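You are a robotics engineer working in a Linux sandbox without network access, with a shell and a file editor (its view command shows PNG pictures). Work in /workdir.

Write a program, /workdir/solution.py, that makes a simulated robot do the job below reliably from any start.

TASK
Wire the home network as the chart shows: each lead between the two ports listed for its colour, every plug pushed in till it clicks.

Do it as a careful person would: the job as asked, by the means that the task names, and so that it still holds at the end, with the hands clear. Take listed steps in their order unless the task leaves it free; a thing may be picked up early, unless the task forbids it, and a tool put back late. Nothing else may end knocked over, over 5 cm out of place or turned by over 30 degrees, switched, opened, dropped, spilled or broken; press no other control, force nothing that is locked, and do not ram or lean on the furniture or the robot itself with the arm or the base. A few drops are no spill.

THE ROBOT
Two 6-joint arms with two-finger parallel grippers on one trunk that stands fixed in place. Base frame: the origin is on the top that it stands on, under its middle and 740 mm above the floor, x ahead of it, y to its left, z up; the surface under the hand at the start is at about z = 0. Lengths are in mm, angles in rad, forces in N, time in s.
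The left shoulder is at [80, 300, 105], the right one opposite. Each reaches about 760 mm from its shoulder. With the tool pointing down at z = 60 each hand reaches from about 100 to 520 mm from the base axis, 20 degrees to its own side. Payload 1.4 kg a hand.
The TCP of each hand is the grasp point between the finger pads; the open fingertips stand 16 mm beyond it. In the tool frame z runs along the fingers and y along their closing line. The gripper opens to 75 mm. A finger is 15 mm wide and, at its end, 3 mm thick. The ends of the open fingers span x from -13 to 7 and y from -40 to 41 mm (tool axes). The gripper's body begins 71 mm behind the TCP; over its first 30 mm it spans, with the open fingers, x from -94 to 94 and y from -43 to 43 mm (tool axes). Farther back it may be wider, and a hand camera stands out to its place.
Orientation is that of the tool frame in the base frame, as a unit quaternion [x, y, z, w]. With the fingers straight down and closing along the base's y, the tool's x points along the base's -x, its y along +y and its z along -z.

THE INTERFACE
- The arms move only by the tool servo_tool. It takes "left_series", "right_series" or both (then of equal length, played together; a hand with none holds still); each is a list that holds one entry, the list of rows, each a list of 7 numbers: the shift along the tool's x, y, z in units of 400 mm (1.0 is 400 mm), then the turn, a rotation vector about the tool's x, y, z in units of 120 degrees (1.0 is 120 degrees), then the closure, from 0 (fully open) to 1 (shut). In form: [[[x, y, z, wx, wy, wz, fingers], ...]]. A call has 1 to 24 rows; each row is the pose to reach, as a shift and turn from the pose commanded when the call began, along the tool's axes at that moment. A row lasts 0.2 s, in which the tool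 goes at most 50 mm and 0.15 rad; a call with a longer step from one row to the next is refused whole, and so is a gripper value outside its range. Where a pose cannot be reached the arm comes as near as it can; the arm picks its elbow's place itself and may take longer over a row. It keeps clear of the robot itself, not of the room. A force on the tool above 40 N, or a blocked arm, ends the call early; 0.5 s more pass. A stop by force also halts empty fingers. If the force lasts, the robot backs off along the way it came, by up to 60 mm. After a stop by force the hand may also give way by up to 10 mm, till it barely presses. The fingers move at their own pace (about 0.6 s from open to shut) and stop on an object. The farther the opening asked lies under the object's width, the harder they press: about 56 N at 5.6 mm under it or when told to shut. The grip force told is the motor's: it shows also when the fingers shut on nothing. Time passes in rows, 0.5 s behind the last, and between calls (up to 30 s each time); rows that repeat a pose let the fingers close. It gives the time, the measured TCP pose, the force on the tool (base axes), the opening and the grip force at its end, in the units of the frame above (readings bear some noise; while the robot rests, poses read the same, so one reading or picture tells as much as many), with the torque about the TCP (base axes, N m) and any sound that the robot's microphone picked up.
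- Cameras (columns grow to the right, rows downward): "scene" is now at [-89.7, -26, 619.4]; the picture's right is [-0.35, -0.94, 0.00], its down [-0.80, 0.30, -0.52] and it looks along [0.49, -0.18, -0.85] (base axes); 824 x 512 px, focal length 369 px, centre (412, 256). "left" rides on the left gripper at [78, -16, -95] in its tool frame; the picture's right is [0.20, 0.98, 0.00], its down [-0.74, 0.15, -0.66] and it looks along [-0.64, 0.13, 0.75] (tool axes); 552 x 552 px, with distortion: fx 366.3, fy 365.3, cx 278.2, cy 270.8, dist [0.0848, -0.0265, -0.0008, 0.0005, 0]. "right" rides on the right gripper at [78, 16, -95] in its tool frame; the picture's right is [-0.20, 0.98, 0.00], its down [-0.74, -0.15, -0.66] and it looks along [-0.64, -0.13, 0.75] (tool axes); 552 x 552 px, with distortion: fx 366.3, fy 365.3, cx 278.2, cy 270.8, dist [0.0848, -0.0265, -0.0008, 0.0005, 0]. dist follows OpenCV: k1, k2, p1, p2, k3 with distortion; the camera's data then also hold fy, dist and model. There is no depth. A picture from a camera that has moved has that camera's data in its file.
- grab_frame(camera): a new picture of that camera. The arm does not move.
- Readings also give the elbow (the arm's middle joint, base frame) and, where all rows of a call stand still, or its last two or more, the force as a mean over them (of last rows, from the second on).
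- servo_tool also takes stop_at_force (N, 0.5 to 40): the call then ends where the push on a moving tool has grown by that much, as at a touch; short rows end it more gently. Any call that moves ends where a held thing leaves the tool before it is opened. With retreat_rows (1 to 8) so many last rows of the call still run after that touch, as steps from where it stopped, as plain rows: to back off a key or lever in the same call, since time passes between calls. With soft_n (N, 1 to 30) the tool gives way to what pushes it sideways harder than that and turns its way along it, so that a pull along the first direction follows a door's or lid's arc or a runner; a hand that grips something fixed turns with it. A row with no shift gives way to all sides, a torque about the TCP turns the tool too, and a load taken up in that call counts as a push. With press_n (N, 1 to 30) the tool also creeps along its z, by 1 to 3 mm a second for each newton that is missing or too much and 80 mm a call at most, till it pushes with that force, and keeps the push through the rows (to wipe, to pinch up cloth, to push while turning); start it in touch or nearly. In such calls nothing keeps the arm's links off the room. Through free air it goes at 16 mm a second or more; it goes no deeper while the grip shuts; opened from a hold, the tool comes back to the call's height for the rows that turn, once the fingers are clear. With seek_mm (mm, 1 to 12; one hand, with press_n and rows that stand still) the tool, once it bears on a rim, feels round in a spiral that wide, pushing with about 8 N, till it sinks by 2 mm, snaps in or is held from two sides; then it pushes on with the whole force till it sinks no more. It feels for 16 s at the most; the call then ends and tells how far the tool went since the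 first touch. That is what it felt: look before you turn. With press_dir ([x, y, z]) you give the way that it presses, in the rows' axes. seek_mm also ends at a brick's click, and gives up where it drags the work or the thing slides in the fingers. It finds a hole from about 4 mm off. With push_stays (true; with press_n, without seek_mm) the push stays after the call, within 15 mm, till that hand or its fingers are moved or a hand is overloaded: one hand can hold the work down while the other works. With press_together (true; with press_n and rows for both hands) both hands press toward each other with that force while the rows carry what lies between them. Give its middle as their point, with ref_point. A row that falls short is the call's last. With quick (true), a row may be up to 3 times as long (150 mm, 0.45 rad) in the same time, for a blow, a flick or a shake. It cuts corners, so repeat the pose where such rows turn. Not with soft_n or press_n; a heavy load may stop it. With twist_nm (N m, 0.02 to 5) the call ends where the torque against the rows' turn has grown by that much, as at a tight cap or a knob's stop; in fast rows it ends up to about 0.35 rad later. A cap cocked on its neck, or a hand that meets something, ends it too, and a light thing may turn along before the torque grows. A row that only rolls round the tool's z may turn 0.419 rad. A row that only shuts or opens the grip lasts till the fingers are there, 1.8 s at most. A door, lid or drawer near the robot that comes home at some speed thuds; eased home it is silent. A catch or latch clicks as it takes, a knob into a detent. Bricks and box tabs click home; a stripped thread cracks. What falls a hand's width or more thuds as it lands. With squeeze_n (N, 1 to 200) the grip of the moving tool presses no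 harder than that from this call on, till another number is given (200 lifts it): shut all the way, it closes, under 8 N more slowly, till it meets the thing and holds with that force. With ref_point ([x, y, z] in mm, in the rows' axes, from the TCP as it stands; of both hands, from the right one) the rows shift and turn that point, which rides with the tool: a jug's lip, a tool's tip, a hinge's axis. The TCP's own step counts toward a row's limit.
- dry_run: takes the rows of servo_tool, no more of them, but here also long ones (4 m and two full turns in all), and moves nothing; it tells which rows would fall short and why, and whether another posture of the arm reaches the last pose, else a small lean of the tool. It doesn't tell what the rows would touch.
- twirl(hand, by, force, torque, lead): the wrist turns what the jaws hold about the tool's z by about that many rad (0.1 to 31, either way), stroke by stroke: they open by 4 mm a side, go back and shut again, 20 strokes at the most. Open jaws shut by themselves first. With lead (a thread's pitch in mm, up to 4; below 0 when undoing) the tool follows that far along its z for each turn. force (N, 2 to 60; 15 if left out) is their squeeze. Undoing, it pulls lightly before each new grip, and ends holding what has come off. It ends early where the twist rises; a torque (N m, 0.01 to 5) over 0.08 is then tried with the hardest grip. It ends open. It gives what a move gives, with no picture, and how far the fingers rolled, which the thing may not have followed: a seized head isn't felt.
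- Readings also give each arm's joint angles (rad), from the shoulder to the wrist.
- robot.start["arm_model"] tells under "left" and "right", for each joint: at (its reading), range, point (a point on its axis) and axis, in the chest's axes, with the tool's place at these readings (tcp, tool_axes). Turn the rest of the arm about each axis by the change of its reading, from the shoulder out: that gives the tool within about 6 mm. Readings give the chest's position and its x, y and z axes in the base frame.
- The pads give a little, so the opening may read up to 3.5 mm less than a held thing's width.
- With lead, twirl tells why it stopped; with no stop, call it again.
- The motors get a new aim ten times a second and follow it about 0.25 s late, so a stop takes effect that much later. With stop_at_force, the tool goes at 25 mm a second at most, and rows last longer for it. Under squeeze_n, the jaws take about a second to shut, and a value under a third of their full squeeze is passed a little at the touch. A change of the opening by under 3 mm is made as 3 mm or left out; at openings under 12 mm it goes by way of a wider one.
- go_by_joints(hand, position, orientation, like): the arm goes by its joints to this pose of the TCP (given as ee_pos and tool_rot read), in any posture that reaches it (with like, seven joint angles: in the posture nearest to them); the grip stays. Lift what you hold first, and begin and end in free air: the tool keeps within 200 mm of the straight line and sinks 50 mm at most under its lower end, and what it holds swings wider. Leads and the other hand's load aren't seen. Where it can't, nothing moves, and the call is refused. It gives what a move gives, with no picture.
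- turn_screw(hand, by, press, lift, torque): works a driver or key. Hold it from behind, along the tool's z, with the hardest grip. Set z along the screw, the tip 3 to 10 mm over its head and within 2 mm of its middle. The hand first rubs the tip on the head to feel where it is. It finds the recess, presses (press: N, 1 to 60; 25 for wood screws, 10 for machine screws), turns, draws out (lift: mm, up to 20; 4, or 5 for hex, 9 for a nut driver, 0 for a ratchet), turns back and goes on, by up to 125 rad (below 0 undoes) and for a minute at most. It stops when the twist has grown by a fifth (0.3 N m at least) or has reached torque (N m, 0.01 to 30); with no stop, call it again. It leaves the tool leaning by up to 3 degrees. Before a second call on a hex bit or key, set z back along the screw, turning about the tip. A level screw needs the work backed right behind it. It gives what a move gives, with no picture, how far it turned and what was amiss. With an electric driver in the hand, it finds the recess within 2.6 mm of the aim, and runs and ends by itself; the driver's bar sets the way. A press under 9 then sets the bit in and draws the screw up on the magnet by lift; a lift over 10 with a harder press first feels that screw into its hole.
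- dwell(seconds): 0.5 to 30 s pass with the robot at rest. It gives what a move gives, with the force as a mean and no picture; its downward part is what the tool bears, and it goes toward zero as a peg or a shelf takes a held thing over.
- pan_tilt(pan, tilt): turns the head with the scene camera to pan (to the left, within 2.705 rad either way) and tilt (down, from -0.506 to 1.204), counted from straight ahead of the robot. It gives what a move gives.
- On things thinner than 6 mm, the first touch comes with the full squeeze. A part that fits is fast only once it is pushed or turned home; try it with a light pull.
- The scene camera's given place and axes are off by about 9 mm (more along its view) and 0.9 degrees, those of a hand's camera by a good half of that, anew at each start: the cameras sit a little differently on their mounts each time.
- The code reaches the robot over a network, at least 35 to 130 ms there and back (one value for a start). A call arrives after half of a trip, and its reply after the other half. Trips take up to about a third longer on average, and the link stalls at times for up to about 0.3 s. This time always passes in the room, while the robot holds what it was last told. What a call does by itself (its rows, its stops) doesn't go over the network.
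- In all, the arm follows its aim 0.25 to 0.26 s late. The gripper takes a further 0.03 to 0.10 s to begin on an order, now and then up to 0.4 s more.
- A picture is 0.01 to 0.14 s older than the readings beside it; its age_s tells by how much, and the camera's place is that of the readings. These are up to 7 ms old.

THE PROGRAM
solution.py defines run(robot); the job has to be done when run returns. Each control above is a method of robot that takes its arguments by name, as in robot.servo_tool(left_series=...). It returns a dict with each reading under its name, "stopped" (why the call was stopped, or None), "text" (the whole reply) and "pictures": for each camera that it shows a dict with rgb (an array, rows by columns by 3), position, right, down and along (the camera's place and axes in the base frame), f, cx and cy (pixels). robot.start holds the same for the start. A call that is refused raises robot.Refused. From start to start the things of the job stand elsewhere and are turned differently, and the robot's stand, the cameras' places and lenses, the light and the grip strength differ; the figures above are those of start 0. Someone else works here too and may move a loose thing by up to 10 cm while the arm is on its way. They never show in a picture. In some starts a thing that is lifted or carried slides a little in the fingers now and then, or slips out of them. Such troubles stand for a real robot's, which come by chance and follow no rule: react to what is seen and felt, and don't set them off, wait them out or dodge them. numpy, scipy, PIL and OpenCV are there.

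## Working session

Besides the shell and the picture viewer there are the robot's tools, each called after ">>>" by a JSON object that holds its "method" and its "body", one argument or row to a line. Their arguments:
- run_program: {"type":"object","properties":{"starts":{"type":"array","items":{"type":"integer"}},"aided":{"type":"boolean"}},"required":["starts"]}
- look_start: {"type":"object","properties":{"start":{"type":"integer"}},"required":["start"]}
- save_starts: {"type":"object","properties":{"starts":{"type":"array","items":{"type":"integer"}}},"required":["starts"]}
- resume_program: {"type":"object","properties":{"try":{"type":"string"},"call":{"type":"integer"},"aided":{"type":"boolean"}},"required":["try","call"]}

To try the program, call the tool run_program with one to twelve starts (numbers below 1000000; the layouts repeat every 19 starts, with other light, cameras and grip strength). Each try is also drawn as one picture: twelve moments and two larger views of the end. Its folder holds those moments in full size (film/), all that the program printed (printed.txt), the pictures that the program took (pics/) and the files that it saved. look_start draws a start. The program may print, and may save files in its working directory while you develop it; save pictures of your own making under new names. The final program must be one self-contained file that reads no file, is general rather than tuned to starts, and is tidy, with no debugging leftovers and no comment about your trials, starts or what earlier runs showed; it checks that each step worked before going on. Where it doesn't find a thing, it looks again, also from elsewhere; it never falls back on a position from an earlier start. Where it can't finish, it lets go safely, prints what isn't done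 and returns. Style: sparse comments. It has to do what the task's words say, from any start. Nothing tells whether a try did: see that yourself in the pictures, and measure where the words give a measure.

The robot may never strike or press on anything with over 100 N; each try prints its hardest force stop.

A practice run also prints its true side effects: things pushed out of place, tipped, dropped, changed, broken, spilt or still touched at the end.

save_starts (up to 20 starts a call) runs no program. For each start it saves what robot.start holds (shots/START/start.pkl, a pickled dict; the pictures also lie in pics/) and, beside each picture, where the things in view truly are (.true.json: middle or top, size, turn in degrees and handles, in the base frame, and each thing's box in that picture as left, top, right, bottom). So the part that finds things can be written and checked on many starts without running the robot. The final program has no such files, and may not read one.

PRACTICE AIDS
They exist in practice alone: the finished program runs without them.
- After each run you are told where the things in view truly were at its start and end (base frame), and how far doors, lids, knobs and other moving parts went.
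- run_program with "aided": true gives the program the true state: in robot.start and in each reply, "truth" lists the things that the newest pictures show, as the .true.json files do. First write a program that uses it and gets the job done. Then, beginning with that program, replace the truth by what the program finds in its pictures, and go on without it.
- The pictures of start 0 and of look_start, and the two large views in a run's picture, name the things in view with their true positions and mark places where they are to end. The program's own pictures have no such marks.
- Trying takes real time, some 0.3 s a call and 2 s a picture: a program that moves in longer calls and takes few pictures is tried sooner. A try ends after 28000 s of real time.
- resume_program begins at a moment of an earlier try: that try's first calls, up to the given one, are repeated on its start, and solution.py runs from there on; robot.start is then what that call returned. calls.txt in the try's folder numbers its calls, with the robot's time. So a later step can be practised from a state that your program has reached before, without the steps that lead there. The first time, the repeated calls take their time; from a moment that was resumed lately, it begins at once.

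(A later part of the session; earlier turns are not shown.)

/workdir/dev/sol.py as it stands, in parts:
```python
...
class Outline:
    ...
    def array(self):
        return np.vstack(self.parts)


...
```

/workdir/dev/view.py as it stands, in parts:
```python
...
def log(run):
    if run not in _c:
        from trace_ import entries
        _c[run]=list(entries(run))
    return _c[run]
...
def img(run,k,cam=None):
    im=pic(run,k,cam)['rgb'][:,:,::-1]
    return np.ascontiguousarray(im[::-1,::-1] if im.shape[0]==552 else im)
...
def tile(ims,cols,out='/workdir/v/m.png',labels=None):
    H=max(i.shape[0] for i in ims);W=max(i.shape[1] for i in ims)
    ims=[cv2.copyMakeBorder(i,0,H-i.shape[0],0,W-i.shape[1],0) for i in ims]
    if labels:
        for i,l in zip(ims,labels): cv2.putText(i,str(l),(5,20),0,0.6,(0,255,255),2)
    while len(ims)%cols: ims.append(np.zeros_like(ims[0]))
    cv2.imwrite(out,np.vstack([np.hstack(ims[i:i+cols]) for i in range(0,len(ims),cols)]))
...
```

>>> {"method": "run_program", "body": {
  "starts": [3,22,8,27,46,13,32,23,38,0,39,40]
}}

```text
start 3: the program ran to its end; ended at 461 s after 245 calls; force stops 0; side effects: none; picture: runs/044_start3/film.png
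truly, at the start (base frame, mm): red patch lead middle [300.0, 239.0, 3.0]; red plug middle [397.0, 226.0, 6.0], turned -110.0 degrees; red plug middle [384.0, 188.0, 6.0], turned -110.0 degrees; yellow patch lead middle [298.0, 328.0, 3.0]; yellow plug middle [395.0, 312.0, 6.0], turned -111.0 degrees; yellow plug middle [380.0, 275.0, 6.0], turned -111.0 degrees; green patch lead middle [272.0, -71.0, 3.0]; green plug middle [380.0, -38.0, 6.0], turned -83.0 degrees; green plug middle [385.0, -78.0, 6.0], turned -83.0 degrees; orange patch lead middle [337.0, 143.0, 4.0]; orange plug middle [447.0, 154.0, 7.0], turned 102.0 degrees; orange plug middle [443.0, 126.0, 6.0], turned 73.0 degrees; blue patch lead middle [349.0, 57.0, 3.0]; blue plug middle [457.0, 35.0, 6.0], turned -111.0 degrees; blue plug middle [452.0, 10.0, 6.0], turned -107.0 degrees; pink patch lead middle [213.0, -183.0, 3.0]
truly, at the end (base frame, mm): red patch lead middle [300.0, 239.0, 3.0]; red plug middle [397.0, 226.0, 6.0], turned -110.0 degrees; red plug middle [384.0, 188.0, 6.0], turned -110.0 degrees; yellow patch lead middle [298.0, 328.0, 3.0]; yellow plug middle [395.0, 312.0, 6.0], turned -111.0 degrees; yellow plug middle [380.0, 275.0, 6.0], turned -111.0 degrees; green patch lead middle [273.0, -77.0, 3.0]; green plug middle [380.0, -38.0, 6.0], turned -81.0 degrees; green plug middle [385.0, -78.0, 6.0], turned -78.0 degrees; orange patch lead middle [391.0, -33.0, 19.0]; orange plug middle [478.0, -127.0, 28.0], turned -92.0 degrees; orange plug middle [478.0, 60.0, 28.0], turned -90.0 degrees; blue patch lead middle [344.0, 34.0, 3.0]; blue plug middle [456.0, 35.0, 6.0], turned -99.0 degrees; blue plug middle [453.0, 10.0, 6.0], turned -96.0 degrees; pink patch lead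 middle [213.0, -183.0, 3.0]
layout 3
plugged 2 failures {} cpu 45 clock 453

start 22: the program ran to its end; ended at 442 s after 230 calls; force stops 0; side effects: none; picture: runs/044_start22/film.png
truly, at the start (base frame, mm): red patch lead middle [300.0, 239.0, 3.0]; red plug middle [397.0, 226.0, 6.0], turned -110.0 degrees; red plug middle [384.0, 188.0, 6.0], turned -110.0 degrees; yellow patch lead middle [298.0, 328.0, 3.0]; yellow plug middle [395.0, 312.0, 6.0], turned -111.0 degrees; yellow plug middle [380.0, 275.0, 6.0], turned -111.0 degrees; green patch lead middle [272.0, -71.0, 3.0]; green plug middle [380.0, -38.0, 6.0], turned -83.0 degrees; green plug middle [385.0, -78.0, 6.0], turned -83.0 degrees; orange patch lead middle [337.0, 143.0, 4.0]; orange plug middle [447.0, 154.0, 7.0], turned 102.0 degrees; orange plug middle [443.0, 126.0, 6.0], turned 73.0 degrees; blue patch lead middle [349.0, 57.0, 3.0]; blue plug middle [457.0, 35.0, 6.0], turned -111.0 degrees; blue plug middle [452.0, 10.0, 6.0], turned -107.0 degrees; pink patch lead middle [213.0, -183.0, 3.0]
truly, at the end (base frame, mm): red patch lead middle [300.0, 239.0, 3.0]; red plug middle [397.0, 226.0, 6.0], turned -110.0 degrees; red plug middle [384.0, 188.0, 6.0], turned -110.0 degrees; yellow patch lead middle [298.0, 328.0, 3.0]; yellow plug middle [395.0, 312.0, 6.0], turned -111.0 degrees; yellow plug middle [380.0, 275.0, 6.0], turned -111.0 degrees; green patch lead middle [273.0, -77.0, 3.0]; green plug middle [380.0, -38.0, 6.0], turned -81.0 degrees; green plug middle [385.0, -78.0, 6.0], turned -79.0 degrees; orange patch lead middle [391.0, -34.0, 20.0]; orange plug middle [478.0, -127.0, 28.0], turned -92.0 degrees; orange plug middle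 [478.0, 59.0, 29.0], turned -89.0 degrees; blue patch lead middle [343.0, 31.0, 3.0]; blue plug middle [455.0, 35.0, 6.0], turned -98.0 degrees; blue plug middle [453.0, 10.0, 6.0], turned -94.0 degrees; pink patch lead middle [213.0, -183.0, 3.0]
layout 3
plugged 2 failures {} cpu 45 clock 433

start 8: the program ran to its end; ended at 492 s after 261 calls; force stops 0; side effects: none; picture: runs/044_start8/film.png
truly, at the start (base frame, mm): red patch lead middle [339.0, 275.0, 3.0]; red plug middle [435.0, 295.0, 6.0], turned -90.0 degrees; red plug middle [435.0, 255.0, 6.0], turned -90.0 degrees; yellow patch lead middle [366.0, 334.0, 3.0]; yellow plug middle [456.0, 373.0, 6.0], turned -79.0 degrees; yellow plug middle [464.0, 334.0, 6.0], turned -79.0 degrees; green patch lead middle [274.0, 51.0, 6.0]; green plug middle [378.0, 14.0, 6.0], turned -121.0 degrees; green plug middle [362.0, -23.0, 6.0], turned -121.0 degrees; orange patch lead middle [299.0, 117.0, 15.0]; orange plug middle [386.0, 187.0, 8.0], turned -141.0 degrees; orange plug middle [400.0, 161.0, 7.0], turned -154.0 degrees; blue patch lead middle [352.0, 104.0, 3.0]; blue plug middle [461.0, 76.0, 6.0], turned -114.0 degrees; blue plug middle [444.0, 40.0, 6.0], turned -114.0 degrees; pink patch lead middle [335.0, -270.0, 5.0]
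truly, at the end (base frame, mm): red patch lead middle [339.0, 275.0, 3.0]; red plug middle [435.0, 295.0, 6.0], turned -90.0 degrees; red plug middle [435.0, 255.0, 6.0], turned -90.0 degrees; yellow patch lead middle [366.0, 334.0, 3.0]; yellow plug middle [456.0, 373.0, 6.0], turned -79.0 degrees; yellow plug middle [464.0, 334.0, 6.0], turned -79.0 degrees; green patch lead middle [337.0, -19.0, 8.0]; green plug middle [453.0, -22.0, 9.0], turned -84.0 degrees; green plug middle [432.0, -61.0, 6.0], turned -98.0 degrees; orange patch lead middle [380.0, 19.0, 18.0]; orange plug middle [478.0, 109.0, 28.0], turned -90.0 degrees; orange plug middle [478.0, -78.0, 28.0], turned -91.0 degrees; blue patch lead middle [347.0, 93.0, 3.0]; blue plug middle [460.0, 76.0, 6.0], turned -107.0 degrees; blue plug middle [444.0, 39.0, 6.0], turned -111.0 degrees; pink patch lead middle [333.0, -302.0, 5.0]
layout 8
TIME LIMIT
plugged 3 failures {'black': 1} cpu 54 clock 478

start 27: the program ran to its end; ended at 480 s after 261 calls; force stops 0; side effects: none; picture: runs/044_start27/film.png
truly, at the start (base frame, mm): red patch lead middle [339.0, 275.0, 3.0]; red plug middle [435.0, 295.0, 6.0], turned -90.0 degrees; red plug middle [435.0, 255.0, 6.0], turned -90.0 degrees; yellow patch lead middle [366.0, 334.0, 3.0]; yellow plug middle [456.0, 373.0, 6.0], turned -79.0 degrees; yellow plug middle [464.0, 334.0, 6.0], turned -79.0 degrees; green patch lead middle [274.0, 51.0, 6.0]; green plug middle [378.0, 14.0, 6.0], turned -121.0 degrees; green plug middle [362.0, -23.0, 6.0], turned -121.0 degrees; orange patch lead middle [299.0, 117.0, 15.0]; orange plug middle [386.0, 187.0, 8.0], turned -141.0 degrees; orange plug middle [400.0, 161.0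, 7.0], turned -154.0 degrees; blue patch lead middle [352.0, 104.0, 3.0]; blue plug middle [461.0, 76.0, 6.0], turned -114.0 degrees; blue plug middle [444.0, 40.0, 6.0], turned -114.0 degrees; pink patch lead middle [335.0, -270.0, 5.0]
truly, at the end (base frame, mm): red patch lead middle [339.0, 275.0, 3.0]; red plug middle [435.0, 295.0, 6.0], turned -90.0 degrees; red plug middle [435.0, 255.0, 6.0], turned -90.0 degrees; yellow patch lead middle [366.0, 334.0, 3.0]; yellow plug middle [456.0, 373.0, 6.0], turned -79.0 degrees; yellow plug middle [464.0, 334.0, 6.0], turned -79.0 degrees; green patch lead middle [274.0, 51.0, 6.0]; green plug middle [378.0, 14.0, 6.0], turned -121.0 degrees; green plug middle [362.0, -23.0, 6.0], turned -121.0 degrees; orange patch lead middle [299.0, 117.0, 15.0]; orange plug middle [386.0, 187.0, 8.0], turned -141.0 degrees; orange plug middle [400.0, 161.0, 7.0], turned -154.0 degrees; blue patch lead middle [352.0, 104.0, 3.0]; blue plug middle [461.0, 76.0, 6.0], turned -114.0 degrees; blue plug middle [444.0, 40.0, 6.0], turned -114.0 degrees; pink patch lead middle [336.0, -273.0, 5.0]
layout 8
TIME LIMIT
plugged 1 failures {'black': 3} cpu 57 clock 469

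start 46: the program ran to its end; ended at 481 s after 248 calls; force stops 0; side effects: none; picture: runs/044_start46/film.png
truly, at the start (base frame, mm): red patch lead middle [339.0, 275.0, 3.0]; red plug middle [435.0, 295.0, 6.0], turned -90.0 degrees; red plug middle [435.0, 255.0, 6.0], turned -90.0 degrees; yellow patch lead middle [366.0, 334.0, 3.0]; yellow plug middle [456.0, 373.0, 6.0], turned -79.0 degrees; yellow plug middle [464.0, 334.0, 6.0], turned -79.0 degrees; green patch lead middle [274.0, 51.0, 6.0]; green plug middle [378.0, 14.0, 6.0], turned -121.0 degrees; green plug middle [362.0, -23.0, 6.0], turned -121.0 degrees; orange patch lead middle [299.0, 117.0, 15.0]; orange plug middle [386.0, 187.0, 8.0], turned -141.0 degrees; orange plug middle [400.0, 161.0, 7.0], turned -154.0 degrees; blue patch lead middle [352.0, 104.0, 3.0]; blue plug middle [461.0, 76.0, 6.0], turned -114.0 degrees; blue plug middle [444.0, 40.0, 6.0], turned -114.0 degrees; pink patch lead middle [335.0, -270.0, 5.0]
truly, at the end (base frame, mm): red patch lead middle [339.0, 275.0, 3.0]; red plug middle [435.0, 295.0, 6.0], turned -90.0 degrees; red plug middle [435.0, 255.0, 6.0], turned -90.0 degrees; yellow patch lead middle [366.0, 334.0, 3.0]; yellow plug middle [456.0, 373.0, 6.0], turned -79.0 degrees; yellow plug middle [464.0, 334.0, 6.0], turned -79.0 degrees; green patch lead middle [341.0, -21.0, 7.0]; green plug middle [456.0, -22.0, 7.0], turned -83.0 degrees; green plug middle [438.0, -63.0, 7.0], turned -97.0 degrees; orange patch lead middle [380.0, 20.0, 20.0]; orange plug middle [478.0, 109.0, 28.0], turned -89.0 degrees; orange plug middle [478.0, -77.0, 28.0], turned -92.0 degrees; blue patch lead middle [349.0, 95.0, 3.0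]; blue plug middle [462.0, 73.0, 6.0], turned -108.0 degrees; blue plug middle [445.0, 39.0, 6.0], turned -111.0 degrees; pink patch lead middle [335.0, -272.0, 5.0]
layout 8
TIME LIMIT
plugged 3 failures {'orange': 1, 'black': 1} cpu 60 clock 462

start 13: the program ran to its end; ended at 499 s after 269 calls; force stops 0; side effects: none; picture: runs/044_start13/film.png
truly, at the start (base frame, mm): red patch lead middle [295.0, 224.0, 20.0]; red plug middle [392.0, 219.0, 9.0], turned 177.0 degrees; red plug middle [378.0, 180.0, 7.0], turned -152.0 degrees; yellow patch lead middle [317.0, 263.0, 3.0]; yellow plug middle [397.0, 319.0, 6.0], turned -68.0 degrees; yellow plug middle [413.0, 282.0, 6.0], turned -67.0 degrees; green patch lead middle [228.0, -40.0, 4.0]; green plug middle [341.0, -24.0, 6.0], turned -89.0 degrees; green plug middle [337.0, -53.0, 6.0], turned -86.0 degrees; orange patch lead middle [241.0, 129.0, 3.0]; orange plug middle [352.0, 152.0, 6.0], turned -89.0 degrees; orange plug middle [353.0, 112.0, 6.0], turned -89.0 degrees; blue patch lead middle [290.0, 9.0, 3.0]; blue plug middle [387.0, 56.0, 6.0], turned -64.0 degrees; blue plug middle [405.0, 20.0, 6.0], turned -64.0 degrees; pink patch lead middle [304.0, -180.0, 3.0]
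truly, at the end (base frame, mm): red patch lead middle [333.0, 292.0, 17.0]; red plug middle [428.0, 331.0, 28.0], turned -88.0 degrees; red plug middle [427.0, 259.0, 28.0], turned -92.0 degrees; yellow patch lead middle [309.0, 230.0, 13.0]; yellow plug middle [309.0, 126.0, 11.0], turned 38.0 degrees; yellow plug middle [428.0, 222.0, 28.0], turned -90.0 degrees; green patch lead middle [228.0, -40.0, 4.0]; green plug middle [341.0, -24.0, 6.0], turned -89.0 degrees; green plug middle [337.0, -53.0, 6.0], turned -86.0 degrees; orange patch lead middle [242.0, 129.0, 3.0]; orange plug middle [352.0, 152.0, 6.0], turned -89.0 degrees; orange plug middle [354.0, 112.0, 6.0], turned -89.0 degrees; blue patch lead middle [290.0, 9.0, 3.0]; blue plug middle [387.0, 56.0, 6.0], turned -64.0 degrees; blue plug middle [405.0, 20.0, 6.0], turned -64.0 degrees; pink patch lead middle [304.0, -180.0, 3.0]
layout 13
TIME LIMIT
plugged 3 failures {} cpu 50 clock 485

start 32: the program ran to its end; ended at 483 s after 260 calls; force stops 0; side effects: none; picture: runs/044_start32/film.png
truly, at the start (base frame, mm): red patch lead middle [295.0, 224.0, 20.0]; red plug middle [392.0, 219.0, 9.0], turned 177.0 degrees; red plug middle [378.0, 180.0, 7.0], turned -152.0 degrees; yellow patch lead middle [317.0, 263.0, 3.0]; yellow plug middle [397.0, 319.0, 6.0], turned -68.0 degrees; yellow plug middle [413.0, 282.0, 6.0], turned -67.0 degrees; green patch lead middle [228.0, -40.0, 4.0]; green plug middle [341.0, -24.0, 6.0], turned -89.0 degrees; green plug middle [337.0, -53.0, 6.0], turned -86.0 degrees; orange patch lead middle [241.0, 129.0, 3.0]; orange plug middle [352.0, 152.0, 6.0], turned -89.0 degrees; orange plug middle [353.0, 112.0, 6.0], turned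 -89.0 degrees; blue patch lead middle [290.0, 9.0, 3.0]; blue plug middle [387.0, 56.0, 6.0], turned -64.0 degrees; blue plug middle [405.0, 20.0, 6.0], turned -64.0 degrees; pink patch lead middle [304.0, -180.0, 3.0]
truly, at the end (base frame, mm): red patch lead middle [333.0, 296.0, 17.0]; red plug middle [428.0, 259.0, 28.0], turned -92.0 degrees; yellow patch lead middle [309.0, 242.0, 17.0]; yellow plug middle [308.0, 154.0, 12.0], turned 42.0 degrees; yellow plug middle [428.0, 222.0, 29.0], turned -90.0 degrees; green patch lead middle [228.0, -40.0, 4.0]; green plug middle [341.0, -24.0, 6.0], turned -89.0 degrees; green plug middle [337.0, -53.0, 6.0], turned -86.0 degrees; orange patch lead middle [239.0, 128.0, 3.0]; orange plug middle [347.0, 138.0, 6.0], turned -97.0 degrees; orange plug middle [353.0, 112.0, 6.0], turned -89.0 degrees; blue patch lead middle [290.0, 9.0, 3.0]; blue plug middle [387.0, 56.0, 6.0], turned -64.0 degrees; blue plug middle [405.0, 20.0, 6.0], turned -64.0 degrees; pink patch lead middle [304.0, -180.0, 3.0]; pink plug middle [415.0, -197.0, 6.0], turned -108.0 degrees
layout 13
TIME LIMIT
plugged 3 failures {} cpu 57 clock 464

start 23: the program ran to its end; ended at 486 s after 292 calls; force stops 0; side effects: none; picture: runs/044_start23/film.png
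truly, at the start (base frame, mm): red patch lead middle [186.0, 360.0, 3.0]; red plug middle [283.0, 345.0, 6.0], turned -111.0 degrees; red plug middle [269.0, 308.0, 6.0], turned -111.0 degrees; yellow patch lead middle [278.0, 477.0, 5.0]; yellow plug middle [363.0, 444.0, 6.0], turned -123.0 degrees; yellow plug middle [341.0, 411.0, 6.0], turned -123.0 degrees; green patch lead middle [182.0, 17.0, 3.0]; green plug middle [274.0, 82.0, 6.0], turned -65.0 degrees; green plug middle [291.0, 46.0, 6.0], turned -65.0 degrees; orange patch lead middle [237.0, 214.0, 3.0]; orange plug middle [344.0, 250.0, 6.0], turned -82.0 degrees; orange plug middle [350.0, 211.0, 6.0], turned -82.0 degrees; blue patch lead middle [231.0, 145.0, 3.0]; blue plug middle [339.0, 175.0, 6.0], turned -85.0 degrees; blue plug middle [343.0, 135.0, 6.0], turned -85.0 degrees; pink patch lead middle [242.0, -160.0, 3.0]
truly, at the end (base frame, mm): red patch lead middle [265.0, 406.0, 10.0]; red plug middle [378.0, 432.0, 28.0], turned -89.0 degrees; red plug middle [303.0, 296.0, 6.0], turned -146.0 degrees; yellow patch lead middle [278.0, 477.0, 5.0]; yellow plug middle [363.0, 444.0, 6.0], turned -123.0 degrees; yellow plug middle [341.0, 411.0, 6.0], turned -123.0 degrees; green patch lead middle [182.0, 17.0, 3.0]; green plug middle [274.0, 82.0, 6.0], turned -65.0 degrees; green plug middle [291.0, 46.0, 6.0], turned -65.0 degrees; orange patch lead middle [237.0, 214.0, 3.0]; orange plug middle [344.0, 250.0, 6.0], turned -82.0 degrees; orange plug middle [350.0, 211.0, 6.0], turned -82.0 degrees; blue patch lead middle [231.0, 145.0, 3.0]; blue plug middle [339.0, 175.0, 6.0], turned -85.0 degrees; blue plug middle [343.0, 135.0, 6.0], turned -85.0 degrees; pink patch lead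 middle [242.0, -160.0, 3.0]
layout 4
TIME LIMIT
plugged 1 failures {'red': 6} cpu 62 clock 471

start 38: the program ran to its end; ended at 485 s after 262 calls; force stops 0; side effects: net black lead a is still touched; picture: runs/044_start38/film.png
truly, at the start (base frame, mm): red patch lead middle [334.0, 148.0, 3.0]; red plug middle [429.0, 173.0, 6.0], turned -87.0 degrees; red plug middle [431.0, 133.0, 6.0], turned -87.0 degrees; yellow patch lead middle [327.0, 272.0, 3.0]; yellow plug middle [419.0, 305.0, 6.0], turned -83.0 degrees; yellow plug middle [424.0, 265.0, 6.0], turned -83.0 degrees; green patch lead middle [349.0, -147.0, 3.0]; green plug middle [441.0, -82.0, 6.0], turned -65.0 degrees; green plug middle [458.0, -118.0, 6.0], turned -65.0 degrees; orange patch lead middle [284.0, 70.0, 3.0]; orange plug middle [396.0, 84.0, 6.0], turned -93.0 degrees; orange plug middle [394.0, 44.0, 6.0], turned -93.0 degrees; blue patch lead middle [275.0, 3.0, 3.0]; blue plug middle [388.0, 8.0, 6.0], turned -98.0 degrees; blue plug middle [383.0, -32.0, 6.0], turned -98.0 degrees; pink patch lead middle [210.0, -282.0, 3.0]
truly, at the end (base frame, mm): red patch lead middle [334.0, 148.0, 3.0]; red plug middle [429.0, 173.0, 6.0], turned -87.0 degrees; red plug middle [431.0, 133.0, 6.0], turned -87.0 degrees; yellow patch lead middle [327.0, 272.0, 3.0]; yellow plug middle [419.0, 305.0, 6.0], turned -83.0 degrees; yellow plug middle [424.0, 265.0, 6.0], turned -83.0 degrees; green patch lead middle [349.0, -147.0, 3.0]; green plug middle [441.0, -82.0, 6.0], turned -65.0 degrees; green plug middle [458.0, -118.0, 6.0], turned -65.0 degrees; orange patch lead middle [284.0, 70.0, 3.0]; orange plug middle [396.0, 84.0, 6.0], turned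 -93.0 degrees; orange plug middle [394.0, 44.0, 6.0], turned -93.0 degrees; blue patch lead middle [275.0, 3.0, 3.0]; blue plug middle [388.0, 8.0, 6.0], turned -98.0 degrees; blue plug middle [383.0, -32.0, 6.0], turned -98.0 degrees; pink patch lead middle [210.0, -282.0, 3.0]
layout 0
TIME LIMIT
plugged 1 failures {'black': 1} cpu 53 clock 448

start 0: the program ran to its end; ended at 485 s after 269 calls; force stops 0; side effects: none; picture: runs/044_start0/film.png
truly, at the start (base frame, mm): red patch lead middle [334.0, 148.0, 3.0]; red plug middle [429.0, 173.0, 6.0], turned -87.0 degrees; red plug middle [431.0, 133.0, 6.0], turned -87.0 degrees; yellow patch lead middle [327.0, 272.0, 3.0]; yellow plug middle [419.0, 305.0, 6.0], turned -83.0 degrees; yellow plug middle [424.0, 265.0, 6.0], turned -83.0 degrees; green patch lead middle [349.0, -147.0, 3.0]; green plug middle [441.0, -82.0, 6.0], turned -65.0 degrees; green plug middle [458.0, -118.0, 6.0], turned -65.0 degrees; orange patch lead middle [284.0, 70.0, 3.0]; orange plug middle [396.0, 84.0, 6.0], turned -93.0 degrees; orange plug middle [394.0, 44.0, 6.0], turned -93.0 degrees; blue patch lead middle [275.0, 3.0, 3.0]; blue plug middle [388.0, 8.0, 6.0], turned -98.0 degrees; blue plug middle [383.0, -32.0, 6.0], turned -98.0 degrees; pink patch lead middle [210.0, -282.0, 3.0]
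truly, at the end (base frame, mm): red patch lead middle [334.0, 148.0, 3.0]; red plug middle [429.0, 173.0, 6.0], turned -87.0 degrees; red plug middle [431.0, 133.0, 6.0], turned -87.0 degrees; yellow patch lead middle [327.0, 272.0, 3.0]; yellow plug middle [419.0, 305.0, 6.0], turned -83.0 degrees; yellow plug middle [424.0, 265.0, 6.0], turned -83.0 degrees; green patch lead middle [349.0, -147.0, 3.0]; green plug middle [441.0, -82.0, 6.0], turned -65.0 degrees; green plug middle [458.0, -118.0, 6.0], turned -65.0 degrees; orange patch lead middle [284.0, 70.0, 3.0]; orange plug middle [396.0, 84.0, 6.0], turned -93.0 degrees; orange plug middle [394.0, 44.0, 6.0], turned -93.0 degrees; blue patch lead middle [275.0, 3.0, 3.0]; blue plug middle [388.0, 8.0, 6.0], turned -98.0 degrees; blue plug middle [383.0, -32.0, 6.0], turned -98.0 degrees; pink patch lead middle [210.0, -282.0, 3.0]
layout 0
TIME LIMIT
plugged 1 failures {'black': 4} cpu 56 clock 459

start 39: the program ran to its end; ended at 487 s after 273 calls; force stops 0; side effects: none; picture: runs/044_start39/film.png
truly, at the start (base frame, mm): red patch lead middle [249.0, 241.0, 5.0]; red plug middle [344.0, 231.0, 6.0], turned -109.0 degrees; red plug middle [338.0, 194.0, 6.0], turned -108.0 degrees; yellow patch lead middle [263.0, 292.0, 5.0]; yellow plug middle [360.0, 320.0, 6.0], turned -84.0 degrees; yellow plug middle [358.0, 282.0, 6.0], turned -83.0 degrees; green patch lead middle [160.0, 8.0, 3.0]; green plug middle [268.0, -23.0, 6.0], turned -115.0 degrees; green plug middle [251.0, -59.0, 6.0], turned -116.0 degrees; orange patch lead middle [210.0, 140.0, 3.0]; orange plug middle [322.0, 152.0, 6.0], turned -94.0 degrees; orange plug middle [319.0, 112.0, 6.0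], turned -94.0 degrees; blue patch lead middle [184.0, 38.0, 7.0]; blue plug middle [291.0, 73.0, 6.0], turned -82.0 degrees; blue plug middle [297.0, 35.0, 7.0], turned -83.0 degrees; pink patch lead middle [236.0, -245.0, 3.0]
truly, at the end (base frame, mm): red patch lead middle [249.0, 241.0, 5.0]; red plug middle [344.0, 231.0, 6.0], turned -109.0 degrees; red plug middle [338.0, 194.0, 6.0], turned -108.0 degrees; yellow patch lead middle [263.0, 292.0, 5.0]; yellow plug middle [360.0, 320.0, 6.0], turned -84.0 degrees; yellow plug middle [358.0, 282.0, 6.0], turned -83.0 degrees; green patch lead middle [160.0, 8.0, 3.0]; green plug middle [268.0, -23.0, 6.0], turned -115.0 degrees; green plug middle [251.0, -59.0, 6.0], turned -116.0 degrees; orange patch lead middle [210.0, 140.0, 3.0]; orange plug middle [322.0, 152.0, 6.0], turned -94.0 degrees; orange plug middle [319.0, 112.0, 6.0], turned -94.0 degrees; blue patch lead middle [184.0, 38.0, 7.0]; blue plug middle [291.0, 73.0, 6.0], turned -82.0 degrees; blue plug middle [297.0, 35.0, 7.0], turned -83.0 degrees; pink patch lead middle [228.0, -217.0, 3.0]
layout 1
TIME LIMIT
plugged 1 failures {'teal': 5} cpu 59 clock 487

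start 40: the program ran to its end; ended at 487 s after 258 calls; force stops 0; side effects: none; picture: runs/044_start40/film.png
truly, at the start (base frame, mm): red patch lead middle [260.0, 237.0, 5.0]; red plug middle [348.0, 284.0, 6.0], turned -73.0 degrees; red plug middle [357.0, 244.0, 6.0], turned -74.0 degrees; yellow patch lead middle [190.0, 345.0, 3.0]; yellow plug middle [288.0, 353.0, 6.0], turned -97.0 degrees; yellow plug middle [283.0, 313.0, 6.0], turned -97.0 degrees; green patch lead middle [214.0, 1.0, 3.0]; green plug middle [323.0, 31.0, 6.0], turned -86.0 degrees; green plug middle [325.0, -15.0, 6.0], turned -87.0 degrees; orange patch lead middle [246.0, 184.0, 5.0]; orange plug middle [356.0, 201.0, 6.0], turned -92.0 degrees; orange plug middle [358.0, 160.0, 6.0], turned -91.0 degrees; blue patch lead middle [290.0, 38.0, 4.0]; blue plug middle [408.0, 34.0, 6.0], turned -100.0 degrees; blue plug middle [387.0, -11.0, 6.0], turned -102.0 degrees; pink patch lead middle [200.0, -230.0, 3.0]
truly, at the end (base frame, mm): red patch lead middle [378.0, 300.0, 27.0]; red plug middle [428.0, 381.0, 28.0], turned -88.0 degrees; red plug middle [428.0, 308.0, 28.0], turned -89.0 degrees; yellow patch lead middle [339.0, 261.0, 48.0]; yellow plug middle [427.0, 271.0, 28.0], turned -87.0 degrees; yellow plug middle [363.0, 190.0, 21.0], turned 178.0 degrees; green patch lead middle [214.0, 1.0, 3.0]; green plug middle [323.0, 31.0, 6.0], turned -86.0 degrees; green plug middle [325.0, -15.0, 6.0], turned -87.0 degrees; orange patch lead middle [329.0, 232.0, 8.0]; orange plug middle [274.0, 149.0, 6.0], turned -22.0 degrees; orange plug middle [242.0, 157.0, 6.0], turned -54.0 degrees; blue patch lead middle [290.0, 38.0, 4.0];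 blue plug middle [408.0, 34.0, 6.0], turned -100.0 degrees; blue plug middle [387.0, -11.0, 6.0], turned -102.0 degrees; pink patch lead middle [200.0, -230.0, 3.0]
layout 13
TIME LIMIT
plugged 3 failures {'yellow': 2} cpu 76 clock 480
```

```bash
cd /workdir; for s in 3 22 8 27 46 13 32 23 38 0 39 40; do echo "== $s"; python3 dev/su.py 044_start$s/ 2>&1 | cut -c1-330; done
```

```text
== 3
Traceback (most recent call last):
  File "/workdir/dev/su.py", line 7, in <module>
    for l in open(glob.glob(f'/workdir/runs/{run}*')[0]+'/trace.txt'):
             ~~~~^^^^^^^^^^^^^^^^^^^^^^^^^^^^^^^^^^^^^^^^^^^^^^^^^^^^
FileNotFoundError: [Errno 2] No such file or directory: '/workdir/runs/044_start3/film/trace.txt'
== 22
Traceback (most recent call last):
  File "/workdir/dev/su.py", line 7, in <module>
    for l in open(glob.glob(f'/workdir/runs/{run}*')[0]+'/trace.txt'):
             ~~~~^^^^^^^^^^^^^^^^^^^^^^^^^^^^^^^^^^^^^^^^^^^^^^^^^^^^
FileNotFoundError: [Errno 2] No such file or directory: '/workdir/runs/044_start22/film/trace.txt'
== 8
Traceback (most recent call last):
  File "/workdir/dev/su.py", line 7, in <module>
    for l in open(glob.glob(f'/workdir/runs/{run}*')[0]+'/trace.txt'):
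             ~~~~^^^^^^^^^^^^^^^^^^^^^^^^^^^^^^^^^^^^^^^^^^^^^^^^^^^^
FileNotFoundError: [Errno 2] No such file or directory: '/workdir/runs/044_start8/film/trace.txt'
== 27
Traceback (most recent call last):
  File "/workdir/dev/su.py", line 7, in <module>
    for l in open(glob.glob(f'/workdir/runs/{run}*')[0]+'/trace.txt'):
             ~~~~^^^^^^^^^^^^^^^^^^^^^^^^^^^^^^^^^^^^^^^^^^^^^^^^^^^^
FileNotFoundError: [Errno 2] No such file or directory: '/workdir/runs/044_start27/film/trace.txt'
== 46
Traceback (most recent call last):
  File "/workdir/dev/su.py", line 7, in <module>
    for l in open(glob.glob(f'/workdir/runs/{run}*')[0]+'/trace.txt'):
             ~~~~^^^^^^^^^^^^^^^^^^^^^^^^^^^^^^^^^^^^^^^^^^^^^^^^^^^^
FileNotFoundError: [Errno 2] No such file or directory: '/workdir/runs/044_start46/film/trace.txt'
== 13
Traceback (most recent call last):
  File "/workdir/dev/su.py", line 7, in <module>
    for l in open(glob.glob(f'/workdir/runs/{run}*')[0]+'/trace.txt'):
             ~~~~^^^^^^^^^^^^^^^^^^^^^^^^^^^^^^^^^^^^^^^^^^^^^^^^^^^^
FileNotFoundError: [Errno 2] No such file or directory: '/workdir/runs/044_start13/film/trace.txt'
== 32
Traceback (most recent call last):
  File "/workdir/dev/su.py", line 7, in <module>
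    for l in open(glob.glob(f'/workdir/runs/{run}*')[0]+'/trace.txt'):
             ~~~~^^^^^^^^^^^^^^^^^^^^^^^^^^^^^^^^^^^^^^^^^^^^^^^^^^^^
FileNotFoundError: [Errno 2] No such file or directory: '/workdir/runs/044_start32/film/trace.txt'
== 23
Traceback (most recent call last):
  File "/workdir/dev/su.py", line 7, in <module>
    for l in open(glob.glob(f'/workdir/runs/{run}*')[0]+'/trace.txt'):
             ~~~~^^^^^^^^^^^^^^^^^^^^^^^^^^^^^^^^^^^^^^^^^^^^^^^^^^^^
FileNotFoundError: [Errno 2] No such file or directory: '/workdir/runs/044_start23/film/trace.txt'
== 38
Traceback (most recent call last):
  File "/workdir/dev/su.py", line 7, in <module>
    for l in open(glob.glob(f'/workdir/runs/{run}*')[0]+'/trace.txt'):
             ~~~~^^^^^^^^^^^^^^^^^^^^^^^^^^^^^^^^^^^^^^^^^^^^^^^^^^^^
FileNotFoundError: [Errno 2] No such file or directory: '/workdir/runs/044_start38/film/trace.txt'
== 0
Traceback (most recent call last):
  File "/workdir/dev/su.py", line 7, in <module>
    for l in open(glob.glob(f'/workdir/runs/{run}*')[0]+'/trace.txt'):
             ~~~~^^^^^^^^^^^^^^^^^^^^^^^^^^^^^^^^^^^^^^^^^^^^^^^^^^^^
FileNotFoundError: [Errno 2] No such file or directory: '/workdir/runs/044_start0/film/trace.txt'
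== 39
Traceback (most recent call last):
  File "/workdir/dev/su.py", line 7, in <module>
    for l in open(glob.glob(f'/workdir/runs/{run}*')[0]+'/trace.txt'):
             ~~~~^^^^^^^^^^^^^^^^^^^^^^^^^^^^^^^^^^^^^^^^^^^^^^^^^^^^
FileNotFoundError: [Errno 2] No such file or directory: '/workdir/runs/044_start39/film/trace.txt'
== 40
Traceback (most recent call last):
  File "/workdir/dev/su.py", line 7, in <module>
    for l in open(glob.glob(f'/workdir/runs/{run}*')[0]+'/trace.txt'):
             ~~~~^^^^^^^^^^^^^^^^^^^^^^^^^^^^^^^^^^^^^^^^^^^^^^^^^^^^
FileNotFoundError: [Errno 2] No such file or directory: '/workdir/runs/044_start40/film/trace.txt'
```

```bash
cd /workdir; sed -i "s|glob.glob(f'/workdir/runs/{run}\*')\[0\]|min(glob.glob(f'/workdir/runs/{run}*'),key=len)|" dev/su.py; cat > dev/sus.sh <<'E'
# sh dev/sus.sh NNN [count] [width]
cd /workdir; for d in $(ls -d runs/$1_start* | sort -V); do echo "== ${d#runs/} $(grep -h plugged $d/printed.txt | cut -c1-11)"; python3 dev/su.py ${d#runs/} 0 ${2:-40} | cut -c1-${3:-300}; done
E
sh dev/sus.sh 044 8 300
```

```text
== 044_start0 plugged 1 f
ok 140 bla>baUSB
210 black R <-49 -334 0|37 1> w15.7 STATION<-150 -205 110|76 -30> !!play:a move was refus lay<-148 -292 4|85 0>
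283 black R <-144 -288 1|82 2> h-22 w15.4 STATION<-150 -205 110|76 -30> !!play:a move was refus lay<-108 -296 4|70 0>
ok 348 bla>lay
436 black R <-128 -273 0|77 1> h-22 w15.4 STATION<-150 -205 110|76 -30> !!play:a move was refus lay<-72 -316 4|55 0>
498 black FETCH <-67 -311 -0|52 1> w3.1 lay<-148 -292 4|85 0>
548 black R <-149 -293 1|84 2> light h25 w15.7 RETAKE<-108 -296 4|70 0> w15.7 STATION<-150 -205 110|76 -30> SPIN10 w8.0 w9.1 SPIN10 w15.4 w15.4 !!play:a move was refus lay<-108 -296 4|70 0>
714 black R <-130 -284 4|117 0> h-22
== 044_start3 plugged 2 f
161 orange L <-24 75 6|-17 -2> room3.1 l0.3 w13.8 l0.6 lay<-164 100 6|0 0>
205 orange R <-159 73 7|3 -3> at5 room3.5 l0.4 w13.8 l0.5 STATION<-185 70 110|104 -30> SPIN10 w11.8 w11.8 SPIN10 w11.5 w13.8 l2.4 l1.5 > paA,,.*
331 orange R <-190 55 3|93 3> at8 l0.8 w11.8 l0.6 STATION<-185 20 110|90 -30> SPIN01 w7.4 w14.1 l0.5 l0.4 SPIN10 w7.7 w11.5 SPIN10 w11.2 w13.8 l1.9 l2.2 > sw4,,,.,... push*
== 044_start8 plugged 3 f
156 orange L <-64 78 4|26 -5> at5 w11.8 STATION<-185 -55 110|-76 -30> SPIN01 w7.4 w13.9 l3.8 l2.6 > paA,,,.,... push*
268 orange L <-148 64 5|75 -1> h-22 at6 shallow w13.3@5 > sw4.*
416 black R <-141 -329 4|-27 0> room1.1 w0.0@6 w0.0@5 w0.0@3 w7.1 !!pick:grip missed
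484 black R <-133 -331 2|-23 2> h22 at6 shallow w15.5@3 > baUSB,,...*
646 black R <-188 -324 7|109 3> h-22 at12 COV w8.7 RETAKE<-148 -284 4|85 0> w8.1 STATION<-150 -305 110|76 -30> SPIN01 w0.0 w0.0 w0.0 !!spin:other hand misse
== 044_start13 plugged 3 f
152 red L <-19 178 3|1 2> l0.1 w11.8 l0.3 STATION<-115 95 110|-76 -30> SPIN01 w7.6 w14.3 l3.5 l2.4 > moLAN,,.,... push.*
ok 272 red>fiWAN
323 yellow L <-21 285 6|22 -1> !!fingers:no room for fing
331 yellow L <-21 285 6|22 -1> !!fingers:no room for fing
336 yellow FETCH <-21 285 6|22 -1> w4.0 lay<-108 152 6|0 0>
372 yellow L <-38 152 5|-36 -2> at-1 room1.1 l0.6 w13.7 l0.8 STATION<-115 120 110|-76 -30> SPIN10 w7.1 w11.5 SPIN10 w11.3 w13.7 l2.9 l2.9 > fiLAN*
481 yellow L <-108 116 10|-33 -7> at-1 l0.3 w13.9 l0.7 STATION<-150 70 110|-76 -30> SPIN10 w6.9 w11.8 SPIN10
== 044_start22 plugged 2 f
143 orange L <-23 75 6|-17 -1> room3.1 l0.6 w13.9 l0.4 lay<-164 88 6|0 0>
188 orange R <-160 68 8|5 -3> at5 room0.7 l0.2 w13.9 l0.4 STATION<-185 70 110|104 -30> SPIN10 w7.3 w11.9 SPIN10 w11.6 w13.9 l2.1 l2.4 > paA*
306 orange R <-191 54 4|100 -4> at8 w11.9 l0.7 STATION<-185 20 110|90 -30> SPIN01 w7.3 w13.9 l0.3 l0.8 SPIN10 w7.3 w11.2 SPIN10 w11.2 w13.9 l2.0 l1.7 > sw4.*
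== 044_start23 plugged 1 f
ok 176 red>moLAN
241 red L <-93 147 5|-64 -2> w13.9 STATION<-115 70 110|-76 -30> !!play:a move was refus lay<-148 112 6|-85 0>
298 red L <-149 112 7|-86 -2> h22 w13.9 STATION<-115 70 110|-76 -30> !!play:a move was refus lay<-108 120 6|-70 0>
ok 350 red>lay
405 red L <-73 132 4|-58 -2> h-22 w13.6 STATION<-115 70 110|-76 -30> !!play:a move was refus lay<-132 128 6|-85 0>
459 red FETCH <-132 125 6|-81 -2> w4.1 lay<-160 112 6|-85 0>
498 red L <-167 113 6|-90 -2> light h25 l0.3 w13.6 l0.5 STATION<-115 70 110|-76 -30> !!play:a move was refus lay<-108 120 6|-70 0>
547 red L <-110 120 5|-73 -2> light h25 l0.1 w13.6 l0.4 RETAKE<-180 100 6|-100 0> w13.6 STATION<-115 70 110|-76 -30> !!play:a move was refus lay<-180 100 6|-100 0>
== 044_start27 plugged 1 f
241 black R <-133 -297 4|-0 0> room1.1 w0.0@9 w15.4 > baUSB,,.,,.,,.,,.,,.,,.,,...*
383 black R <-120 -390 4|107 0> h-22 room1.0 w8.3 RETAKE<-148 -280 4|85 0> w8.1 STATION<-150 -280 110|90 -30> SPIN01 w0.0 w0.0 w0.0 !!spin:other hand misse lay<-148 -280 4|85 0>
531 black R <-149 -307 4|98 1> h22 at6 shallow COV w6.0@4 w6.7 !!pick:grip missed
589 black R <-140 -305 1|95 3> h-22 at6 shallow w15.4 lay<-188 -292 4|100 0>
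637 black R <-180 -314 -3|113 2> light w15.6 > seUSB,,.,,.,,,,.,,.,,.,,., !!plug_in:missed its port lay<-164 -296 4|85 0>
== 044_start32 plugged 3 f
172 red L <-19 177 3|1 1> w11.9 STATION<-115 70 110|-76 -30> SPIN01 w7.5 w15.4 l4.0 l2.1 > moLAN,,.,... push.*
ok 291 red>fiWAN
344 yellow L <-20 285 6|22 -2> !!fingers:no room for fing
352 yellow L <-20 285 6|22 -2> !!fingers:no room for fing
357 yellow FETCH <-20 285 6|22 -2> w3.8 lay<-112 148 6|0 0>
544 yellow L <-59 96 9|-52 -7> room2.1 l0.2 w16.5 BEAR16.5 w13.6@7 l0.3 STATION<-115 95 110|-76 -30> SPIN10 w7.2 w11.6 SPIN10 w11.3 w13.6 l2.3 l2.7 > fiLAN,,.,... push*
== 044_start38 plugged 1 f
ok 144 bla>baUSB
226 black R <-49 -333 1|37 1> w15.5 STATION<-150 -205 110|76 -30> SPIN10 w4.3 w8.8 SPIN10 w11.7 w15.5 STATION<-150 -205 110|76 -30> SPIN10 w4.2 w8.7 SPIN10 w11.6 w15.5 > seUSB,,.,,.,,.,,.,,.,,.,,.,,., !!plug_in:missed its port lay<-144 -288 4|85 0>
575 black R <-192 -405 6|154 3> light h180 at6 shallow COV w15.3@12 lay<-108 -296 4|70 0>
666 black R <-154 -345 4|120 -1> light h-25
== 044_start39 plugged 1 f
168 teal R <-68 -436 7|-8 -1> at-1 room2.6 w13.8 STATION<-150 -280 110|63 -30> !!play:a move was refus lay<-60 -404 6|0 0>
209 teal R <-61 -403 5|-0 -2> h22 w13.7 STATION<-150 -280 110|63 -30> !!play:a move was refus lay<-80 -420 6|0 0>
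ok 251 tea>lay
294 teal R <-59 -454 5|-14 -1> h-22 at6 shallow w13.7@4 STATION<-150 -280 110|63 -30> SPIN10 !!spin:out of reach lay<-120 -464 6|0 0>
351 teal FETCH <-101 -480 7|-21 -1> w3.9 lay<-140 -476 6|0 0>
380 teal R <-130 -520 7|-36 -2> light at1 w13.8 l1.0 STATION<-150 -280 110|63 -30> SPIN00 w11.5 w13.9 l4.0 l3.9 > seLAN,,.,... push*
490 teal R <-19 -440 4|-38 -0> light at-1 !!descend:fingers met some
518 teal R <-20 -440 4|-37 -0> light h25 !!descend:fingers met some
== 044_start40 plugged 3 f
ok 146 red>moLAN red>fiWAN
260 yellow L <-129 257 6|-9 -2> room-0.8 COV w13.7 > fiLAN*
326 yellow L <-63 280 5|76 -2> at12 room3.5 w17.3 BEAR16.6 w13.7@11 STOP !!plug_end:slipped
368 yellow L <-58 288 5|71 -2> h22 at-1 room-1.3 w13.7 l0.5 > sw1,, !!plug_in:missed its port STOP lay<-91 141 6|-81 0>
812 yellow L <-15 159 2|-27 26> h-22 !!fingers:no room for fing
830 yellow L <-15 159 2|-27 26> h-22 !!fingers:no room for fing
844 yellow FETCH <-15 159 2|-27 26> w5.0@8 lay<-144 -4 6|-85 0>
1253 yellow L <-44 88 6|-96 0> h-22 w0.0
== 044_start46 plugged 3 f
168 orange L <-64 80 3|29 -3> l0.4 w11.9 l0.8 STATION<-185 -55 110|-76 -30> SPIN01 w7.0 w14.0 l4.0 l3.6 > paA,,,.,... push*
287 orange L <-147 68 6|77 -1> h-22 at12 l0.3 w13.5 > sw4,,.,,.,,.,... push !!push_home:slipped
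ok 388 ora>sw4
594 black R <-139 -329 4|-29 0> room1.1 COV w15.4 > baUSB*
706 black FETCH  !!descend:fingers met some
```

```bash
cd /workdir/dev; cat > an44.py <<'E'
from view import *
for s in (0,23,39):
    for k,e in enumerate(log(f'044_start{s}')):
        if isinstance(e[2],dict) and 'refused' in e[2]: print(s,k,e[2]['refused'][:300]);break
E
python3 an44.py; cd ..; grep -v fit_plug runs/044_start27/trace.txt | sed -n '/retake R/,/MISHAP/p' | cut -c1-150 | head -24;  grep -v fit_plug runs/044_start38/trace.txt | awk '$1>215' | grep -E "refit|take_back ->|offset|gauge|spin L" | cut -c1-150 | head -32; grep -B8 "spin MISHAP" runs/044_start39/trace.txt | cut -c1-250
```

```text
0 232 row 9 steps farther than a row can; nothing moved
23 263 row 11 steps farther than a row can; nothing moved
39 190 row 6 steps farther than a row can; nothing moved
 415  208   retake R <-148.0 -280.0 4.5 | 85 0 0>
 422  208    latch_up -> 2.16 
 425  218    shut R 4 -> None w 8.1 z -0.6
 427  220    shut R 20 -> None w 8.1 z -0.6
 431  220    refit R -> (<-146.4 -282.6 4.1 | 86 -1 -0>,0.46) held <23.1 0.1 4.4 | -0 -1 0>
 431  220    latch_up -> 0.47 
 431  220   turn_over R False
 431  220    station R L -> <-150.0 -280.0 110.0 | 90 -30 -0> 
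 435  228    spin L R 0 -1.57
 440  239     shut L 4 -> None w 0.0 z 104.2
 443  244      align L -> None 
 448  252     shut L 4 -> None w 0.0 z 104.0
 451  257      align L -> None 
 456  266     shut L 4 -> None w 0.0 z 102.4
 457  268    spin MISHAP the other hand missed the nose
 244  129    refit R -> (<-54.6 -335.1 4.9 | 37 1 0>,0.69) held <23.4 -0.2 3.8 | 0 2 -0>
 248  138    spin L R -1.57 0
 265  169     take_back -> None held <27.4 0.0 6.8 | 0 -0 0>
 268  173    spin L R -1.57 0
 286  206     take_back -> None held <28.3 0.0 7.5 | 0 -1 0>
 292  206    refit R -> (<-143.1 -204.1 94.7 | 77 -33 -1>,0.55) held <27.5 0.2 1.6 | 0 -1 0>
 296  206    refit R -> (<-153.9 -229.7 96.4 | 76 -5 -1>,0.74) held <27.0 0.1 1.4 | 1 -2 0>
 303  224    spin L R -1.57 0
 318  252     take_back -> None held <29.6 0.0 6.7 | 0 -1 0>
 321  256    spin L R -1.57 0
 341  292     take_back -> None held <29.1 0.0 7.4 | 0 -1 0>
 347  292    refit R -> (<-142.1 -203.9 91.6 | 77 -27 -2>,0.71) held <27.9 -0.2 -1.4 | -1 5 -0>
 352  292    refit R -> (<-155.0 -229.8 97.7 | 76 -6 -1>,0.58) held <27.8 -0.4 -1.1 | -1 4 -0>
 362  309    refit R -> (<-19.5 -398.1 43.2 | -0 -5 0>,0.72) held <24.6 -0.4 1.0 | -1 -1 0>
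 365  309     offset R server USB -> [-1.61 -0.67 12.69] 
 366  316    gauge R server USB -> None held <26.8 -0.6 0.2 | -1 -1 0>
 369  316    offset R server USB -> [1.40 -0.76 -0.85] 
 372  322    offset R server USB -> [1.50 -0.42 -0.26] 
 375  322    offset R server USB -> [0.73 0.04 1.74] 
 378  330    offset R server USB -> [-0.19 -0.08 2.18] 
 381  330    offset R server USB -> [0.72 0.24 2.01] 
 384  337    offset R server USB -> [1.70 0.37 1.67] 
 387  337    offset R server USB -> [1.08 1.27 -1.64] 
 390  344    offset R server USB -> [0.22 1.21 -1.22] 
 393  344    offset R server USB -> [1.30 0.95 0.07] 
 396  352    offset R server USB -> [1.69 -0.18 0.71] 
 399  352    offset R server USB -> [2.25 -0.54 0.09] 
 402  359    offset R server USB -> [1.88 -0.61 0.64] 
 405  359    offset R server USB -> [0.88 -1.16 2.53] 
 408  366    offset R server USB -> [2.12 -0.34 2.51] 
 411  366    offset R server USB -> [2.86 -0.13 1.88] 
 414  374    offset R server USB -> [2.62 -0.37 2.55] 
 319  191    refit R -> (<-63.8 -460.6 6.5 | -35 -0 0>,0.82) held <27.8 -0.0 2.7 | -0 -1 0>
 319  191    latch_up -> 2.89 
 319  191   turn_over R True
 319  191    station R L -> <-150.0 -280.0 110.0 | 63 -30 -0> 
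 321  196    play -> True SHORT hed as far as the arm can: row 13 (row 13: the arm would meet the robot's body; short by 7.0 mm and 0.07 rad) right joints allow a turn about the tool's z of: [0.0, -1.571] chest position: [-0.1, 0.2,
 323  200     align R -> None 
 324  201    play -> True SHORT ached as far as the arm can: row 1 (row 1: the arm would meet the robot's body; short by 3.0 mm and 0.017 rad) right joints allow a turn about the tool's z of: [0.0, -1.571] chest position: [-0.1, 0.2
 324  201    spin L R -1.57 0
 324  201    spin MISHAP out of reach
```

```bash
cd /workdir/dev; cat > hp.py <<'E'
# python3 hp.py cols half run:from:to ... : crops round the TCP of all hand pictures in a range
from view import *
ims=[];lab=[];h=int(sys.argv[2])
for a in sys.argv[3:]:
    s,lo,hi=a.split(':');run=f"{os.environ['R']}_start{s}"
    for k in range(int(lo),min(int(hi)+1,len(log(run)))):
        e=log(run)[k]
        if e[0]=='grab_frame' and e[1]['camera']!='scene':
            im=img(run,k)[300-h:300+h,275-h:275+h];im=np.uint8(255*(im/255.)**float(os.environ.get('G',0.7)))
            ims.append(cv2.resize(im,(230,230),interpolation=cv2.INTER_CUBIC));lab.append(f"{s}:{k}{e[1]['camera'][0]}")
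tile(ims,int(sys.argv[1]),labels=lab)
E
R=044 python3 hp.py 6 90 27:428:457 38:248:362; python3 -c "
from view import *
np.set_printoptions(precision=2,suppress=True)
for s,k in((0,232),(39,190)): print(np.array([v for n,v in log(f'044_start{s}')[k][1].items() if 'series' in n][0][0])[4:10,:6]*[400,400,400,2.094,2.094,2.094])"
```

```text
[[-148.09 -186.29  -15.88    0.47   -0.2     0.33]
 [-160.34 -234.29  -20.72    0.58   -0.22    0.4 ]
 [-165.5  -283.66  -26.26    0.68   -0.23    0.48]
 [-163.31 -333.29  -32.49    0.79   -0.23    0.55]
 [-153.74 -382.03  -39.35    0.9    -0.22    0.63]
 [-136.9  -428.72  -46.75    1.01   -0.2     0.7 ]]
[[-105.72 -210.05  -15.55    0.49   -0.16    0.4 ]
 [-107.93 -260.28  -23.24    0.6    -0.16    0.48]
 [-102.91 -310.81  -32.56    0.71   -0.16    0.56]
 [ -90.61 -360.49  -43.44    0.82   -0.15    0.65]
 [ -71.18 -408.16  -55.78    0.93   -0.14    0.73]
 [ -44.93 -452.71  -69.4     1.04   -0.11    0.82]]
```

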